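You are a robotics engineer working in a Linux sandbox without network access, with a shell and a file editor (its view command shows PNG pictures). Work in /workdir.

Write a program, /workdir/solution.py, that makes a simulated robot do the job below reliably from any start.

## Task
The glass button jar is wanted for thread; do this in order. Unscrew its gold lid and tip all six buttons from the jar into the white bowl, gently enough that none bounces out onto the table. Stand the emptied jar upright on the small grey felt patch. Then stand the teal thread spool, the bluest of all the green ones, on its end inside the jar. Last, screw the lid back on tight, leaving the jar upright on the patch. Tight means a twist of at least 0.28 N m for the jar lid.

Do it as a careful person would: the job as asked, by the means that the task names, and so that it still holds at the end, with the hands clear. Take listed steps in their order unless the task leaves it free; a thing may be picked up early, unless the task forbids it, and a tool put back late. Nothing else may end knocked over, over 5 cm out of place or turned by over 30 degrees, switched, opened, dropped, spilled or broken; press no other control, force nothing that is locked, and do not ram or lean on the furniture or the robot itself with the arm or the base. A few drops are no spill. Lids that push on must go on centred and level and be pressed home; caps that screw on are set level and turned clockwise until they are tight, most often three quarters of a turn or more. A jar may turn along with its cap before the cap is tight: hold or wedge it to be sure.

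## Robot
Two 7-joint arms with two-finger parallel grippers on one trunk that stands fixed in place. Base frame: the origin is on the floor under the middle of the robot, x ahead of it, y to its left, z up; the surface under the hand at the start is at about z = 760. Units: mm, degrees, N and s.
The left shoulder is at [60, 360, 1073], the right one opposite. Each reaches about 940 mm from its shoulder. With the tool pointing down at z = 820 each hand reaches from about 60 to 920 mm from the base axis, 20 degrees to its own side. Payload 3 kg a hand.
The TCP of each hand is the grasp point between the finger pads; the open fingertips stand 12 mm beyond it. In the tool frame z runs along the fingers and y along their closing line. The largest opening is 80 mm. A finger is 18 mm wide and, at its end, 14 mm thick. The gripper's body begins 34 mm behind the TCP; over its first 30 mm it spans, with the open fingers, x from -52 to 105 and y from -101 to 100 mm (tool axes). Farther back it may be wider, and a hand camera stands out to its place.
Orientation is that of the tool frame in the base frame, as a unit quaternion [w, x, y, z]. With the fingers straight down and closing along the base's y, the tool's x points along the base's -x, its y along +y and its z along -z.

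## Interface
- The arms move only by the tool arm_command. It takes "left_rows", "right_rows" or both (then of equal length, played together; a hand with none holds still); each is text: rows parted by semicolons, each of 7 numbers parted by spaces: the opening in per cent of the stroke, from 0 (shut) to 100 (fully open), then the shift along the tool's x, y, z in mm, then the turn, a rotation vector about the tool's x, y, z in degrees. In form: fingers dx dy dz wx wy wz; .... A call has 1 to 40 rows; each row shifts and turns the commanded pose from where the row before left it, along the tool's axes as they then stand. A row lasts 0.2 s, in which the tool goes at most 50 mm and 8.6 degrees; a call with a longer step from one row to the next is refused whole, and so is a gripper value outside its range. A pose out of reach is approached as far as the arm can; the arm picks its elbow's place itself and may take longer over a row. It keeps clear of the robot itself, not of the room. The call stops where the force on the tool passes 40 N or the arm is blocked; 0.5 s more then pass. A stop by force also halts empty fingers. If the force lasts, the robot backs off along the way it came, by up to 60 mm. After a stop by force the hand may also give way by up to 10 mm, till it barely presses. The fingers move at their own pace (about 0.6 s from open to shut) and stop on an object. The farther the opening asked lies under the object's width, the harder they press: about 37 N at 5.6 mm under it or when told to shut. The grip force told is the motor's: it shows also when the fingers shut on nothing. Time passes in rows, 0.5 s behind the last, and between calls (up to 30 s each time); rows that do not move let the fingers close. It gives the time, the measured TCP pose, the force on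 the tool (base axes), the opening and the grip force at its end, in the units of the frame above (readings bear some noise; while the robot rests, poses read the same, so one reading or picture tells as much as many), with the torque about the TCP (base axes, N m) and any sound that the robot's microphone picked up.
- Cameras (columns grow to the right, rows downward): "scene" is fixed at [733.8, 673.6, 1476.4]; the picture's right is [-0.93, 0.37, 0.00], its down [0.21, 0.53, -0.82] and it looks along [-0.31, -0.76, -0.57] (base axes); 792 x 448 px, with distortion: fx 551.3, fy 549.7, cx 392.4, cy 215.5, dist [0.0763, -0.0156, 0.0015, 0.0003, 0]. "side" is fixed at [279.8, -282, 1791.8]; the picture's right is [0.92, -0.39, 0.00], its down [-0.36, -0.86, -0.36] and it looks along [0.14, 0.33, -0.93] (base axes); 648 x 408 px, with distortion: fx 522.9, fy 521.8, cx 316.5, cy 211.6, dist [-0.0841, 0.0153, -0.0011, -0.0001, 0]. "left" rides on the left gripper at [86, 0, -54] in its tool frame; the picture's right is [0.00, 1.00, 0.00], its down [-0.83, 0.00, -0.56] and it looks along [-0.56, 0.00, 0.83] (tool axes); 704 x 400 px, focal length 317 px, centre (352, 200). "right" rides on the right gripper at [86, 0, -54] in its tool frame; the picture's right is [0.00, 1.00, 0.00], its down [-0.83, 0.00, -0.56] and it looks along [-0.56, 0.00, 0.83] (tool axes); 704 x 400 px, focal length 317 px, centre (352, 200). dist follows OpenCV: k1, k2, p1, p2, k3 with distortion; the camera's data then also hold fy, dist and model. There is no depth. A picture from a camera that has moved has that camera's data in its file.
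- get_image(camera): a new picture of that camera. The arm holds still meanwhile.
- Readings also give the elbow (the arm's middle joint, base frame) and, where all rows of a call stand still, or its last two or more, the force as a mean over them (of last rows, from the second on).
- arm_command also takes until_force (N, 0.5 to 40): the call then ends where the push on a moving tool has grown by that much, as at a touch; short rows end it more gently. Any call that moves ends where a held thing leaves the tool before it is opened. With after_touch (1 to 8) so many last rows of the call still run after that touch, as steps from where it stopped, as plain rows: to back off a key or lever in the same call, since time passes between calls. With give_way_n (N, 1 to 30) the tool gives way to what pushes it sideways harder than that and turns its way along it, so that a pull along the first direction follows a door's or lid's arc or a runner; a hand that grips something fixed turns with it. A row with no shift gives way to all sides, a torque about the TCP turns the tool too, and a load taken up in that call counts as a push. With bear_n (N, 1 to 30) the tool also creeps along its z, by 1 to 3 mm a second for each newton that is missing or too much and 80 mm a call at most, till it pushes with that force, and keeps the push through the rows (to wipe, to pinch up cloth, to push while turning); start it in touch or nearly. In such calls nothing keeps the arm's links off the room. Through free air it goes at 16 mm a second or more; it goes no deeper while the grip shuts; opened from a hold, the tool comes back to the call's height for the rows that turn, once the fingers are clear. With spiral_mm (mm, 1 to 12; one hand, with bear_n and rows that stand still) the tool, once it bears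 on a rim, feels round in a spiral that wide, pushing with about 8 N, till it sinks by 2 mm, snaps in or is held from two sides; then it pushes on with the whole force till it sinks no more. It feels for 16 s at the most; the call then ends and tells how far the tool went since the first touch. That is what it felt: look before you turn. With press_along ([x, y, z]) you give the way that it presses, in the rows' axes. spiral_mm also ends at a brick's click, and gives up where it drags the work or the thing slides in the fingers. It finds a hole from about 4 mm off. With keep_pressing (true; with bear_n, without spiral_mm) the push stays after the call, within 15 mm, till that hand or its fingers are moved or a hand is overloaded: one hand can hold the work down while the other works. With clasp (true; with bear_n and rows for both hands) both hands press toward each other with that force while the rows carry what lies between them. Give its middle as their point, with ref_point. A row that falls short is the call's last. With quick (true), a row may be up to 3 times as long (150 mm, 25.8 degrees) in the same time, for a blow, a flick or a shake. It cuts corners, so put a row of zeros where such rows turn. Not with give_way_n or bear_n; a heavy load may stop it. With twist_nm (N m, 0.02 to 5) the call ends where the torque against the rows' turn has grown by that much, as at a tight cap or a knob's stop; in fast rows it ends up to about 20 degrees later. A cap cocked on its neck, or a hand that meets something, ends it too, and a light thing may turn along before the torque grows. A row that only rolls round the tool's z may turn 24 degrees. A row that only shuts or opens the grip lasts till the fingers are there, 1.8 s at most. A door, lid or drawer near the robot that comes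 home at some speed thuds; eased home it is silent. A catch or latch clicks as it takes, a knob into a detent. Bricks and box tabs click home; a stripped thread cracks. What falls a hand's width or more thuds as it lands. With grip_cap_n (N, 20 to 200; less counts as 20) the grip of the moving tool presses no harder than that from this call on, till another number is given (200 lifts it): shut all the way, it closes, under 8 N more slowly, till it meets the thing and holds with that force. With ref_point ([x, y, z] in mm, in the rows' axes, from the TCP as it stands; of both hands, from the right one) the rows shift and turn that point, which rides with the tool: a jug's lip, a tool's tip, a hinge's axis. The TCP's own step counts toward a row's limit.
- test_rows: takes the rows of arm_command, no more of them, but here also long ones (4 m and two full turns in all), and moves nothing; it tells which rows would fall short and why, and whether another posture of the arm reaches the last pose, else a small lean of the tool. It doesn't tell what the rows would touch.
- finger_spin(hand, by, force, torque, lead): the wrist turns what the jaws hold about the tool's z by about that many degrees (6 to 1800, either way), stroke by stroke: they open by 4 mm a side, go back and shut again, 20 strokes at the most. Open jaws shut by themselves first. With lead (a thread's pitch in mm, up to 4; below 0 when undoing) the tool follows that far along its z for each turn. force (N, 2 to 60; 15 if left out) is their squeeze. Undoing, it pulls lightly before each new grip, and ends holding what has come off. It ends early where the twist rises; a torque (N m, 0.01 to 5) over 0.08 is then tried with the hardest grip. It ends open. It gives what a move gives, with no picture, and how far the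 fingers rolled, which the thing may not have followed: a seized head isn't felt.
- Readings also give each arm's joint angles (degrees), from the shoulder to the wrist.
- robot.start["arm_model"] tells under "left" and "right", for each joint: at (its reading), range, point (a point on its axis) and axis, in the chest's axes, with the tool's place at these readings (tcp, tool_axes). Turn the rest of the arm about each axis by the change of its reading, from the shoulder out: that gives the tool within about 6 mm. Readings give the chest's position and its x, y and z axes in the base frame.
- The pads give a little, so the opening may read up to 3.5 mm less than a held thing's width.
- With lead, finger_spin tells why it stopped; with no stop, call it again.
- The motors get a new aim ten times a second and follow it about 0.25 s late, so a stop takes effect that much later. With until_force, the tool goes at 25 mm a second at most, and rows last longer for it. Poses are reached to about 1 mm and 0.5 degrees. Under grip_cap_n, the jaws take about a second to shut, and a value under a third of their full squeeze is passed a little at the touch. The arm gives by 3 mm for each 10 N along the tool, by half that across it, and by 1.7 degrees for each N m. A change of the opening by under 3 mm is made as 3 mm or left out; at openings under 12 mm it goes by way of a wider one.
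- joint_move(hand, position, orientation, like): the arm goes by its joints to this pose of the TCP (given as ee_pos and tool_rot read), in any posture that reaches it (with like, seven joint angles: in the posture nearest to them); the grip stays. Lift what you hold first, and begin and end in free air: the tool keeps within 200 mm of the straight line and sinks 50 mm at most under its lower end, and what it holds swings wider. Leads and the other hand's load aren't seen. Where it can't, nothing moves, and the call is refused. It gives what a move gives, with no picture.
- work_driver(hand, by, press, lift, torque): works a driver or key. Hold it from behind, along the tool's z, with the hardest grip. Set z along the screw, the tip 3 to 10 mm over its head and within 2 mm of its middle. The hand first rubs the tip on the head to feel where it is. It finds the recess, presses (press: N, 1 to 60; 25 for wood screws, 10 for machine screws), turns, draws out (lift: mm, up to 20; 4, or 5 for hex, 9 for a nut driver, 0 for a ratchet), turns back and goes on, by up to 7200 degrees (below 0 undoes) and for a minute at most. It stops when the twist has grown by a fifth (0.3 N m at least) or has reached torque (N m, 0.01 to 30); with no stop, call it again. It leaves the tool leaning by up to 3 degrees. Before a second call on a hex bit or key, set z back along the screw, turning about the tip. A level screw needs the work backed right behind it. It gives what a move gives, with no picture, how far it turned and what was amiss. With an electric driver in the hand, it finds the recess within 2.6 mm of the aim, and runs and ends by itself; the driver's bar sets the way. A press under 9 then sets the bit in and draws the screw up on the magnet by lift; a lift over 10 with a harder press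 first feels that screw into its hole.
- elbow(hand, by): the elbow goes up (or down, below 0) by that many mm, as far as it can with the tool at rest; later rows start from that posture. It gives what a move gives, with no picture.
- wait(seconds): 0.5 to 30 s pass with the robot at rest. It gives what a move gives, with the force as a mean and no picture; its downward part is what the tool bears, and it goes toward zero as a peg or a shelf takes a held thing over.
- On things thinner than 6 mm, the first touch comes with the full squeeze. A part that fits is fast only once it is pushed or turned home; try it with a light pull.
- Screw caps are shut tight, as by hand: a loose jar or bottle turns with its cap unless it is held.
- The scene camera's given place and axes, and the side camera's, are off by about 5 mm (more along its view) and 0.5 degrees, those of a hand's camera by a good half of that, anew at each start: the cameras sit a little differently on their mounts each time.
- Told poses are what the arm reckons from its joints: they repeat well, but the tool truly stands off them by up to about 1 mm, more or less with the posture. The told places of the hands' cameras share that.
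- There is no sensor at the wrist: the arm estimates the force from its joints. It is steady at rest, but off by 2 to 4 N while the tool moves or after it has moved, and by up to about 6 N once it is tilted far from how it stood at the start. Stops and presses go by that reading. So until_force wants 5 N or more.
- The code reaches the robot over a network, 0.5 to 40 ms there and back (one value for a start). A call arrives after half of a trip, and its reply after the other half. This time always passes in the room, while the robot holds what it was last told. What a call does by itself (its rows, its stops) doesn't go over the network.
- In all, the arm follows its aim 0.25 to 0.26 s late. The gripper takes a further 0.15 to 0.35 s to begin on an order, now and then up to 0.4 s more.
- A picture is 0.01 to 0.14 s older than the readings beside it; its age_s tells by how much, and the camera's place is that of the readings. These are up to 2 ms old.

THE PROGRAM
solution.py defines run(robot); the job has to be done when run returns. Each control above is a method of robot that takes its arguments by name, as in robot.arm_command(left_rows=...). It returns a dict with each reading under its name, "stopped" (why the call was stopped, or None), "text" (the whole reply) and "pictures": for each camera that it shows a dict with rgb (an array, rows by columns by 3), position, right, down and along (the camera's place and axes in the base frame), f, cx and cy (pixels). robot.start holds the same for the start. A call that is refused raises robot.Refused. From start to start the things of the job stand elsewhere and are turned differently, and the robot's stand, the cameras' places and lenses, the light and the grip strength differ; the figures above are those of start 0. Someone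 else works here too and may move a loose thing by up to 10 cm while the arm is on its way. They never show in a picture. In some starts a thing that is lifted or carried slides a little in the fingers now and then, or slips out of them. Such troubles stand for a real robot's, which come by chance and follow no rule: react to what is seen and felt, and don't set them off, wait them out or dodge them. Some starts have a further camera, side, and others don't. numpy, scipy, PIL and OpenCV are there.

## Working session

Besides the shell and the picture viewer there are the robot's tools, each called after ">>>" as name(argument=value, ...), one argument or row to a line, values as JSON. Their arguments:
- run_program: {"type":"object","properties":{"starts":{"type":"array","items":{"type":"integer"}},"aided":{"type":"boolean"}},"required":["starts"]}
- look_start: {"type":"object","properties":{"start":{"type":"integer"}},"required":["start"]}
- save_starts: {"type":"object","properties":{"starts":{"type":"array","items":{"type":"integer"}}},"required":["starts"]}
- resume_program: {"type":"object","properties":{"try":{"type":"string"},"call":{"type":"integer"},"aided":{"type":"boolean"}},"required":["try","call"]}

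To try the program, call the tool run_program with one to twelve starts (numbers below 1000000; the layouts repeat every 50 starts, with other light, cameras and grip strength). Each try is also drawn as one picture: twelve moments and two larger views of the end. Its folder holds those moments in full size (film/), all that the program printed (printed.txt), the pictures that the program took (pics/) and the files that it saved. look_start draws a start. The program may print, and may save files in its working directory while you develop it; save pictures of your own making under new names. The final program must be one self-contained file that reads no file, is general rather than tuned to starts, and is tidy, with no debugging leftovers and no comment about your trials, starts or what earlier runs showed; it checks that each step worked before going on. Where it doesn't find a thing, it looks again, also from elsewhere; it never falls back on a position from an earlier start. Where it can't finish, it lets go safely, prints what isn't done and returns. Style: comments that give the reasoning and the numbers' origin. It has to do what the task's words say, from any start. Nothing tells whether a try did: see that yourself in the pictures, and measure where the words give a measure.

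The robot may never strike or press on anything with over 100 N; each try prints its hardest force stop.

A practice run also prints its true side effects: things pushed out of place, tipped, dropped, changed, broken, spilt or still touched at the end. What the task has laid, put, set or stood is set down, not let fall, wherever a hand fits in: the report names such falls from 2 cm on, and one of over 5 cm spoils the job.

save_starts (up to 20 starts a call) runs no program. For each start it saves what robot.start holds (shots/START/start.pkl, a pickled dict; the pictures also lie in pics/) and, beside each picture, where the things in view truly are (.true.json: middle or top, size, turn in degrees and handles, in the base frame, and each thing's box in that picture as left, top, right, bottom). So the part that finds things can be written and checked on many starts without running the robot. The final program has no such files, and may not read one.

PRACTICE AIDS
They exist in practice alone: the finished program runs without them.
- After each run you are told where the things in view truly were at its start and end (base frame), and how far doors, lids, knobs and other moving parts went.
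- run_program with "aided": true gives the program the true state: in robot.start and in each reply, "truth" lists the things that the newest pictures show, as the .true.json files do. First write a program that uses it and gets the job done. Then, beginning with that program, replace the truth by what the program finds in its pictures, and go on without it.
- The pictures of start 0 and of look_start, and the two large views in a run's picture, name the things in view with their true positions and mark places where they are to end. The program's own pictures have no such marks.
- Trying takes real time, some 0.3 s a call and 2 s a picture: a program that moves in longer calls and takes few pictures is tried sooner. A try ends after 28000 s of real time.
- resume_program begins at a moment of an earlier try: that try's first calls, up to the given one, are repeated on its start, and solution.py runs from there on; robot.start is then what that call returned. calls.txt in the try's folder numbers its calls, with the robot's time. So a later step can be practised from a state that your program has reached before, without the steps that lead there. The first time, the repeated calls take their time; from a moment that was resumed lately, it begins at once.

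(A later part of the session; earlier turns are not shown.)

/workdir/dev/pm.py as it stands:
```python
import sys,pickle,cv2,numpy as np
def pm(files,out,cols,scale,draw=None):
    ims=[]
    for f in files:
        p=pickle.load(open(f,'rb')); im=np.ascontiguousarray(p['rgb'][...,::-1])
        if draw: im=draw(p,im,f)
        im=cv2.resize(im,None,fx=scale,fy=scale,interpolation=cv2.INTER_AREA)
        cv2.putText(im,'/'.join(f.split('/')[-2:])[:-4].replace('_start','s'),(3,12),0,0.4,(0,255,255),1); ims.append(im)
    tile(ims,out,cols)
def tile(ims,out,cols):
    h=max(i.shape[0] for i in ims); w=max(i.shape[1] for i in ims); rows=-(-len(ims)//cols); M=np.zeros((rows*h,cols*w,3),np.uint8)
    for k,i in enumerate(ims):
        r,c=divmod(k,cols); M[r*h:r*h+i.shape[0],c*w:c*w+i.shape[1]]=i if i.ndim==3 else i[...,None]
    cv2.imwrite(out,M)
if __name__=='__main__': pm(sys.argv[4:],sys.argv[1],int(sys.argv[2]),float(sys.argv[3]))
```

```bash
cd /workdir && ./lg 024 75 102 "shot\|fit_out" | grep "grip_lid ->\|feel" ; ./lg 024 135 200 "shot\|find_lid\|see_jar_in\|<holds" | cut -c1-140 | head -75; python3 dev/pm.py /tmp/o.png 3 0.66 $(ls runs/024_start5/*.pkl | awk -F'[/_]' '$4>145' | head -15 | tail -12)
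```

```text
 79 100.6 left.feel T[519.8 -13.1 861.8] z[-32 27 -91] -> False T[519.4 -13. 861.6] z[-32 27 -91] 
 80 102.2 <grip_lid -> [519.7 -11.8 861.] 
 84 112.8 <grip_lid -> [520.6 -10.8 861.9] 
 88 123.7 <grip_lid -> [519.9 -11.6 862.8] 
 92 134.5 <grip_lid -> [520.3 -11.2 863.7] 
 96 145.1 <grip_lid -> [520.5 -10.9 864.6] 
 98 151.5 left.feel T[521.2 -10.3 880.3] z[-32 -27 -91] -> False T[522. -9.8 880.3] z[-32 -28 -91] 
 136 222.7 see_felt 
 138 224.7 find_felt [339.2 267.4 760.] 110 -> (T[337.2 267.4 763.] ,0.61) 
 138 224.7 <see_felt [337.2 267.4 763.] err [-0.8 -2.6] 
 138 224.7 see_jar 
 140 226.4 fit_outline T[415.6 170.1 864.]  [6] 10 -> (T[416.8 160.8 865.5] ,0.24) 
 140 226.4 fit_outline T[341.1 263.6 763.]  [6] 6 -> (T[341.7 263.1 764.3] ,1) 
 140 226.4 find_ring 763 [339.6 268.1 861.] 110 [6] -> T[341.7 263.1 764.3]  
 140 226.4 <see_jar [341.7 263.1 763.] err [-0.3 -1.9] 
 142 227.7 spool_to_jar 
 142 227.7 see_jar 
 144 228.8 fit_outline T[341.7 263.1 763.]  [6] 6 -> (T[341.5 263.7 764.5] ,1) 
 144 228.8 find_ring 763 [341.7 263.1 861.] 110 [6] -> T[341.5 263.7 764.5]  
 144 228.8 <see_jar [341.5 263.7 763.] err [-0.5 -1.3] 
 144 228.8 spool_in_jar 
 144 228.8 bluest_green [341.3 263.8 785.] 15 -> ([311.3 233.8 785.],0) 
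 144 228.8 pick_spool 
 144 228.8 see_spool 
 147 232.3 bluest_green [756.2 98.4 777.5] 110 -> ([745.2 101.4 785.],0.67) 
 147 232.3 fit_outline T[762.4 86.9 777.5] z[-62 78 0] [6] 6 -> (T[760.3 89.2 777.5] z[-58 82 0],0.47) 
 147 232.3 fit_outline T[756.2 87.5 788.]  [6] 6 -> (T[751.2 89.5 788.] ,0.16) 
 147 232.3 find_spool [756.2 98.4 777.5] 110 -> T[760.3 89.2 777.5] z[-58 82 0] 
 147 232.3 <see_spool [760.3 89.2 777.5] err [2.3 0.2] 
 147 232.3 spool_grips -> () 
 147 232.3 roll_spool 
 148 234.0 left.fingers 0 opening 0.0 
 150 236.7 spool_shift 
 151 236.7 fit_outline T[760.3 89.2 777.5] z[-58 82 0] [6] 8 -> (T[757.8 87.3 777.5] z[-58 82 0],0.56) 
 151 236.7 <spool_shift -> [-2.5 -1.9 -0.] 
 153 240.2 STOP arm_command stopped in row 8 (left hand): the force on the tool changed by as much as was asked; the commanded pose now lies
 153 240.2 left.feel T[745.2 86.7 802.4] z[-10 14 -98] -> True T[745.5 87.3 808.6] z[-10 15 -98] 
 155 244.7 see_spool 
 157 246.1 bluest_green [775.3 99.6 777.5] 110 -> ([778.3 98.6 785.],0.74) 
 157 246.1 fit_outline T[775.5 100.8 777.5] z[-52 85 0] [6] 6 -> (T[774.9 102.5 777.5] z[-52 86 0],0.88) 
 157 246.1 fit_outline T[775.6 103.3 788.]  [6] 6 -> (T[776.8 102.6 788.] ,0.31) 
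 157 246.1 find_spool [775.3 99.6 777.5] 110 -> T[774.9 102.5 777.5] z[-52 86 0] 
 157 246.1 <see_spool [774.9 102.5 777.5] err [-1.1 -0.5] 
 157 246.1 spool_grips -> [11] 
 158 247.4 left.fingers 42 opening 42.1 
 159 248.7 spool_shift 
 160 248.7 fit_outline T[774.9 102.5 777.5] z[-52 86 0] [6] 8 -> (T[775.8 101.5 777.5] z[-52 86 0],0.94) 
 160 248.7 <spool_shift -> [0.9 -1. -0.] 
 161 249.5 descend left T[775.8 101.5 783.5] z[0 0 -100] 6
 162 251.8 left.feel T[775.8 101.5 783.5] z[0 0 -100] -> False T[775.9 101.5 782.9] z[0 0 -100] 
 162 251.8 take left spool T[775.8 101.5 777.5] z[52 -86 0] 35
 163 253.4 left.fingers 0 opening 34.5 
 164 255.1 see_spool_in_hand 
 165 255.1 fit_outline T[775.9 101.8 848.] z[52 -86 0] [6] 8 -> (T[775.9 101.6 845.7] z[54 -80 -25],0.76) 
 165 255.1 <see_spool_in_hand -> . 
 165 255.1 <pick_spool -> False 
 165 255.1 put_aside left [8]
 167 258.9 set_down left T[508.1 40.8 785.3] z[24 -8 -97]
 169 262.1 STOP arm_command stopped in row 9 (left hand): the force on the tool changed by as much as was asked; the commanded pose now lies
 169 262.1 left.feel T[508.1 40.8 770.3] z[24 -8 -97] -> True T[507.9 41.3 789.8] z[24 -9 -97] 
 170 263.3 left.fingers 60 opening 60.4 
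 171 264.4 pick_spool 
 171 264.4 see_spool 
 173 265.6 bluest_green [509.8 40.5 777.5] 110 -> ([498.8 51.5 785.],0.67) 
 173 265.6 fit_outline T[515. 39.7 777.5] z[-87 49 0] [6] 6 -> (T[512.7 40.5 777.5] z[-87 50 0],0.62) 
 173 265.6 fit_outline T[509.6 42.7 788.]  [6] 6 -> (T[504.9 45.5 788.] ,0.39) 
 173 265.6 find_spool [509.8 40.5 777.5] 110 -> T[512.7 40.5 777.5] z[-87 50 0] 
 173 265.6 <see_spool [512.7 40.5 777.5] err [0.7 -1.5] 
 173 265.6 spool_grips -> [14] 
 174 266.9 left.fingers 42 opening 42.4 
 177 272.1 spool_shift 
 178 272.1 fit_outline T[512.7 40.5 777.5] z[-87 50 0] [6] 8 -> (T[510.4 41.8 777.5] z[-87 50 0],0.81) 
 178 272.1 <spool_shift -> [-2.3 1.3 -0.] 
 179 272.9 descend left T[489.1 54. 783.2] z[43 -25 -87] 6
 180 275.2 left.feel T[489.1 54. 783.2] z[43 -25 -87] -> False T[489.6 54. 783.6] z[44 -25 -87] 
 180 275.2 take left spool T[510.4 41.8 777.5] z[-87 50 0] 35
 181 276.9 left.fingers 0 opening 34.4 
 182 278.8 see_spool_in_hand 
 183 278.8 fit_outline T[490.6 53.2 842.2] z[-87 49 -1] [6] 8 -> (T[490.2 53.8 842.2] z[-87 49 -6],0.99) 
 183 278.8 <see_spool_in_hand -> . 
 183 278.8 <pick_spool -> True 
 187 285.3 see_spool_in_hand 
```

View /tmp/o.png

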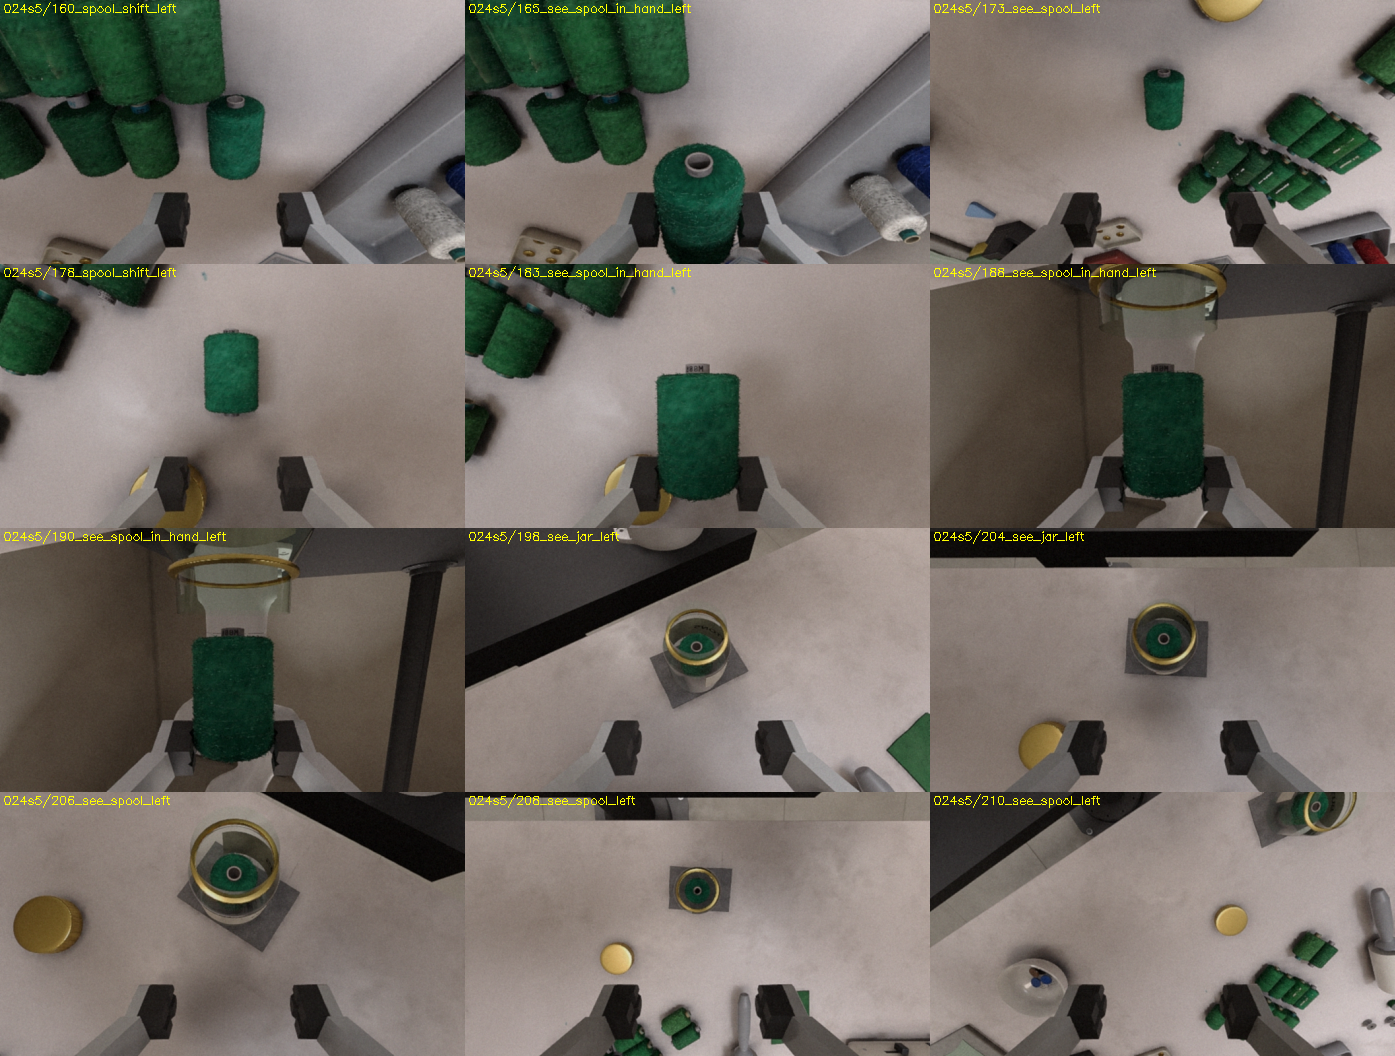

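```bash
cd /workdir; wc -l src/*; ls runs | tail -8
```

```text
  104 src/a_geom.py
  168 src/b_arm.py
  252 src/c_hand.py
   88 src/d_shot.py
  334 src/e_see.py
  898 src/f_job.py
 1844 total
017_start5
018_start5
019_start5
020_start5
021_start5
022_start5
023_start5
024_start5
```

```bash
cd /workdir; cat src/a_geom.py src/c_hand.py
```

```text
"""Empty the button jar into the bowl, stand it on the felt, put the teal spool in and close it.

The right hand holds the jar from the side and pours. The left hand works the lid and the spool.
Things are found with the two hand cameras and looked at again just before they are touched.
Units are mm, degrees and N; a pose is a 4 x 4 matrix in the base frame.
"""
from collections import namedtuple

import cv2
import numpy as np
from scipy import ndimage
from scipy.optimize import least_squares
from scipy.spatial.distance import cdist
from scipy.spatial.transform import Rotation

# Sizes of the things, as measured on them. Heights on the jar count from its base.
TABLE = 760.0
JAR_R, JAR_H, JAR_FLOOR = 32.0, 98.0, 4.0
RING_R, RING_H = 25.0, 82.0          # centre line of the gold ring that stays on the neck
LID_R, LID_H, LID_TOP = 27.0, 15.0, 101.0
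BOWL_R, BOWL_H = 60.0, 51.0
FELT_SIZE, FELT_H = (103.0, 73.0), 3.0
SPOOL_R, SPOOL_L, STUB = 17.5, 49.0, 3.5   # wound body, and the core that stands out at each end
X, Y, Z = np.eye(3)


class Trouble(Exception):
    """A step did not work out; the caller may look again and repeat it."""


# ---------------------------------------------------------------- geometry

def unit(v):
    return v / np.linalg.norm(v, axis=-1, keepdims=True)


def turn(axis, degrees):
    return Rotation.from_rotvec(np.radians(degrees) * np.asarray(axis, float)).as_matrix()


def toward(heading):
    return turn(Z, heading) @ X


def heading_of(v):
    return np.degrees(np.arctan2(v[1], v[0]))


def angle_between(a, b):
    return np.degrees(np.arctan2(np.linalg.norm(np.cross(a, b)), a @ b))


def swing(a, b):
    """The smallest rotation that takes direction a to direction b."""
    return Rotation.align_vectors([b], [a])[0].as_matrix()


def at_height(p, z):
    return np.array([p[0], p[1], z], float)


def apart(a, b):
    """Distance as seen from above."""
    return np.linalg.norm(np.asarray(a)[..., :2] - np.asarray(b)[..., :2], axis=-1)


def pose(p, R=None):
    T = np.eye(4)
    T[:3, 3] = p
    if R is not None:
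        T[:3, :3] = R
    return T


def moved(T, shift):
    return pose(T[:3, 3] + shift, T[:3, :3])


def spun(T, centre, degrees):
    """T turned about the vertical through centre."""
    return pose(centre, turn(Z, degrees)) @ pose(-np.asarray(centre)) @ T


def tool(heading, lean=0.0):
    """Tool orientation: fingers swung from straight down toward heading by lean.

    With a positive lean the hand's camera is on the lower side, with a negative one on top.
    """
    return turn(Z, heading) @ turn(Y, -lean) @ np.diag([-1.0, 1.0, -1.0])


def densify(poses, step, twist):
    """The poses with enough others between them that no step is over step mm or twist degrees."""
    out = [poses[0]]
    for a, b in zip(poses, poses[1:]):
        shift = b[:3, 3] - a[:3, 3]
        spin = Rotation.from_matrix(a[:3, :3].T @ b[:3, :3]).as_rotvec(degrees=True)
        n = max(1, int(np.ceil(max(np.linalg.norm(shift) / step, np.linalg.norm(spin) / twist) - 1e-6)))
        parts = np.arange(1, n + 1)[:, None] / n
        turns = Rotation.from_rotvec(parts * spin, degrees=True).as_matrix()
        out += [pose(a[:3, 3] + s * shift, a[:3, :3] @ R) for s, R in zip(parts, turns)]
    return out


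# ---------------------------------------------------------------- one hand

def closeness(gap, margin):
    """Cost of coming nearer than margin: 0 outside it and 1 at contact."""
    return (1 - gap / margin).clip(0, 2.5) ** 2


class Hand:
    """Plans and makes the moves of one arm, and takes its pictures."""

    def __init__(self, robot, side, readings, world):
        self.robot, self.side, self.readings, self.world = robot, side, readings, world
        self.arm = Arm(robot.start, side)
        self.other = None
        out = np.sign(self.arm.shoulder[1])   # out of the way is high up and outside the shoulder
        self.rest_pose = pose((300, 500 * out, 1150), tool(20 * out, -25))
        self.cargo = None          # name of what is held,
        self.width = 0.0           # its width between the fingers,
        self.held = np.eye(4)      # its pose in the tool frame
        self.load = NO_LOAD        # and the balls that cover it
        self.grip = 100.0
        self.aim = self.pose   # rows count from the commanded pose, so it is tracked here
        self.mount = np.linalg.inv(self.pose) @ told_pose(robot.start["pictures"][side])
        self.correction = None   # the camera's true place in its told frame, once measured
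        self.gains = None

    def read(self, name):
        return np.array(self.readings[f"{self.side}_{name}"], float)

    @property
    def pose(self):
        return pose(self.read("ee_pos"), Rotation.from_quat(np.roll(self.read("tool_rot"), -1)).as_matrix())

    @property
    def q(self):
        return np.radians(self.read("joint angles"))

    def holds(self, width):
        """Whether the shut fingers rest on something this wide; pads give by up to 3.5 mm."""
        return width - 5 < self.read("opening") < width + 2.5

    # ---- planning

    def strain(self, way, skip=(), other_q=None, paired=False, load=None):
        """Cost of each of n sequences of postures; infinite where one collides or meets a limit.

        With paired, the two grippers may come close: the caller has laid them out to fit.
        """
        centres, radii = self.arm.balls(way, self.load if load is None else load)
        link = np.append(LINK, np.full(len(radii) - len(LINK), 7))
        gap = self.world.solid_gap(centres, skip)
        gap[..., link == 0] = np.inf
        others, other_radii = self.other.arm.balls(self.other.q if other_q is None else other_q,
                                                   self.other.load)
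        between = (cdist(centres.reshape(-1, 3), others) - other_radii).reshape(gap.shape + (-1,))
        if paired:
            between[..., link == 7, np.argmax(LINK == 7):] = np.inf
        # joint_move refuses to bring the two forearms nearer than about 70 mm.
        forearms = between[..., (link > 2) & (link < 7), :][..., np.flatnonzero((LINK > 2) & (LINK < 7))].min((1, 2, 3))
        # The robot keeps its arms clear of its own body; 10 mm more stay out of that rule's way.
        own = np.linalg.norm(centres[..., link >= 6, None, :] - centres[..., None, link <= 3, :], axis=-1)
        gap[..., link >= 6] = np.minimum(gap[..., link >= 6], (own - radii[link <= 3]).min(-1) - 10)
        gap = np.minimum(gap, between.min(-1) - 5).min(1) - radii
        # The clutter map overstates what is there, so it makes a way dear but not impossible.
        clutter = self.world.clutter_gap(centres[..., link > 1, :]).min(1) - radii[link > 1]
        room = self.arm.room(way).min(1)
        cost = (4 * closeness(room, 25) + 12 * closeness(forearms - 60, 45) + 0.5 * closeness(gap, 40).sum(1)
                + 0.7 * closeness(clutter, 30).sum(1) + (way[..., 2] ** 2).max(1))
        return np.where((room > 3) & (gap.min(1) > 0), cost, np.inf)

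    def rank(self, paths, from_here=False, bias=None, **context):
        """The tool paths that the arm can follow, best first, as (cost, index, postures).

        Each starts in the posture that suits it best, or with from_here in the present one.
        """
        paths = [densify([self.pose] * from_here + list(path), 45, 12) for path in paths]
        length = max(map(len, paths), default=0)
        starts = [self.q[None] if from_here else self.arm.postures(path[0]) for path in paths]
        owner = np.repeat(np.arange(len(paths)), [len(s) for s in starts])
        if not len(owner):
            return []
        padded = np.array([path + path[-1:] * (length - len(path)) for path in paths])
        way, miss = self.arm.track(np.concatenate(starts), padded[owner])
        way, owner = way[miss < 8], owner[miss < 8]
        if not len(owner):
            return []
        judged = way[:, 1:] if from_here else way
        cost = np.concatenate([self.strain(part, **context)
                               for part in np.array_split(judged, 1 + judged[..., 0].size // 2000)])
        cost += 0.15 * abs(way[:, 0] - self.q).sum(1) + 0.1 * abs(np.diff(way, axis=1)).sum((1, 2))
        if bias is not None:
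            cost += np.array(bias)[owner]
        best = {}
        for i in np.argsort(cost):
            if np.isfinite(cost[i]):
                best.setdefault(owner[i], (cost[i], owner[i], way[i]))
        return list(best.values())

    def route(self, goal):
        """Postures that lead to goal in straight joint moves: directly, by one detour, or none."""
        def legs(vias, n):
            part = np.linspace(0, 1, n + 1)[1:, None]
            vias = vias[:, None]
            return np.concatenate([self.q + part * (vias - self.q), vias + part * (goal - vias)], 1)

        middle = (self.q + goal) / 2
        n = int(np.degrees(abs(goal - self.q).max()) / 4) + 4
        ends = self.strain(np.array([[self.q, goal]]))[0]
        direct = self.strain(legs(middle[None], n))[0]
        if direct < min(ends, 10) + 1:
            return [goal]
        for spread in (0.35, 0.7, 1.1):
            vias = middle + spread * RANDOM.normal(size=(50, 7))
            vias[::2, 1] -= spread   # a shoulder drawn back lifts the whole arm
            vias = vias.clip(self.arm.low + 0.15, self.arm.high - 0.15)
            cost = np.concatenate([self.strain(legs(part, n + 10)) for part in np.array_split(vias, 5)])
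            cost += 0.15 * (abs(vias - self.q) + abs(goal - vias) - abs(goal - self.q)).sum(1)
            if cost.min() < direct:
                return [vias[cost.argmin()], goal]
            if np.isfinite(direct):
                return [goal]
        return []

    # ---- moving

    def note(self, reply):
        self.readings.update(reply)
        if reply["stopped"]:   # a stop makes the measured poses of both hands the commanded ones
            self.aim, self.other.aim = self.pose, self.other.pose
        return reply["stopped"]

    def try_travel(self, goal, T):
        """Go through free air to T in the posture goal, in hops short enough to keep to the route.

        Tells whether the arm got there.
        """
        hops = []
        for via in self.route(goal):
            last = hops[-1] if hops else self.q
            hops += list(np.linspace(last, via, int(np.degrees(abs(via - last).max()) / 50) + 2)[1:])
        arrived = False
        for q in hops:
            stop = T if q is hops[-1] else self.arm.tcp(q)
            try:
                stopped = self.note(self.robot.joint_move(
                    hand=self.side, position=stop[:3, 3].tolist(), like=np.degrees(q).tolist(),
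                    orientation=np.roll(Rotation.from_matrix(stop[:3, :3]).as_quat(), 1).tolist()))
            except self.robot.Refused:
                continue
            self.aim, arrived = self.pose, q is hops[-1]
            if stopped:
                raise Trouble(f"the {self.side} arm was stopped: {stopped}")
        return arrived

    def reach(self, paths, **context):
        """Go to the start of the best of these tool paths, and tell which one it is."""
        for _, index, way in self.rank(paths, **context)[:6]:
            if self.try_travel(way[0], paths[index][0]):
                return index
        raise Trouble(f"the {self.side} arm cannot get there")

    def rows(self, poses):
        steps = [np.linalg.inv(a) @ b for a, b in zip(poses, poses[1:])]
        return "; ".join(" ".join(f"{x:.3f}" for x in (
            self.grip, *s[:3, 3], *Rotation.from_matrix(s[:3, :3]).as_rotvec(degrees=True))) for s in steps)

    def can_follow(self, path):
        """The robot's own verdict on a path; it picks the elbow's place, so it has the last word."""
        poses = densify([self.aim, *path], 60, 15)
        poses = [poses[i] for i in np.unique(np.linspace(0, len(poses) - 1, 41).round().astype(int))]
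        return "fall short" not in self.robot.test_rows(**{f"{self.side}_rows": self.rows(poses)})["text"]

    def follow(self, path, step=30.0, twist=7.0, **options):
        """Run rows from the commanded pose through the path. Gives the reason of a stop, if any."""
        poses = densify([self.aim, *path], step, twist)
        for first in range(0, len(poses) - 1, 40):
            part = poses[first:first + 41]
            reply = self.robot.arm_command(**{f"{self.side}_rows": self.rows(part)}, **options)
            self.aim = part[-1]
            if self.note(reply):
                return reply["stopped"]
            if "out of reach" in reply["text"]:
                self.aim = self.pose
                if np.linalg.norm(self.aim[:3, 3] - part[-1][:3, 3]) > 4:
                    raise Trouble(f"the {self.side} arm fell short")
        return None

    def go(self, *path, **options):
        """Rows in free air. They count from the measured pose, which cancels the arm's own error."""
        self.aim = self.pose
        stopped = self.follow(path, **options)
        if stopped:
            raise Trouble(f"the {self.side} hand was stopped: {stopped}")

    def shift(self, by, **options):
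        self.go(moved(self.pose, by), **options)

    def feel(self, T, step=2.0, force=6.0):
        """Go slowly to T and tell whether something was touched first.

        The force reading wanders by 2 to 4 N in motion, so a touch needs more than that.
        """
        self.aim = self.pose
        return bool(self.follow([T], step=step, until_force=force))

    def fingers(self, opening):
        """Open to so many mm, or shut with 0."""
        self.grip = 100 * opening / 80
        if opening:
            self.cargo, self.load = None, NO_LOAD
        self.follow([self.aim])

    # ---- seeing

    def shoot(self):
        reply = self.robot.get_image(camera=self.side)
        self.readings.update({k: v for k, v in reply.items() if k != "pictures"})
        picture = reply["pictures"][self.side]
        if self.gains is None:   # the first picture is one of the open table
            self.gains = table_tint(picture)
        shot = Shot(picture, np.eye(4) if self.correction is None else self.correction, self.gains)
        shot.hide_gripper(self.pose, self.read("opening"), 4 if self.correction is None else 2)
        return shot

    def hide_load(self, shot):
        if self.cargo:
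            corners = np.vstack([self.load[:, :3] + self.load[:, 3:] * d for d in (X, Y, Z, -X, -Y, -Z)])
            shot.shown[shot.cover(corners @ self.pose[:3, :3].T + self.pose[:3, 3])] = 0

    def view(self, target, distance, heading, slant):
        """Tool pose from which the camera sees target, slant degrees off the vertical.

        The target lies 8 degrees above the picture's middle, away from the fingers.
        """
        sight = turn(Z, heading) @ turn(Y, -slant) @ -Z
        R = tool(heading, slant + 8 - angle_between(self.mount[:3, 2], Z))
        return pose(target - distance * sight - R @ self.mount[:3, 3], R)

    def look(self, target, distance, slants=(0, 15, -15), headings=range(0, 360, 30)):
        """Take a picture of target from the handiest of these directions."""
        views = [self.view(target, distance, h, s) for h in headings for s in slants]
        # The other arm must not stand in the line of sight.
        others, radii = self.other.arm.balls(self.other.q)
        lines = [np.linspace((T @ self.mount)[:3, 3], target, 10)[:-2] for T in views]
        clear = [T for T, line in zip(views, lines) if (cdist(line, others) - radii).min() > 25]
        self.reach([[T] for T in clear or views])
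        return self.shoot()


RANDOM = np.random.default_rng(0)
```

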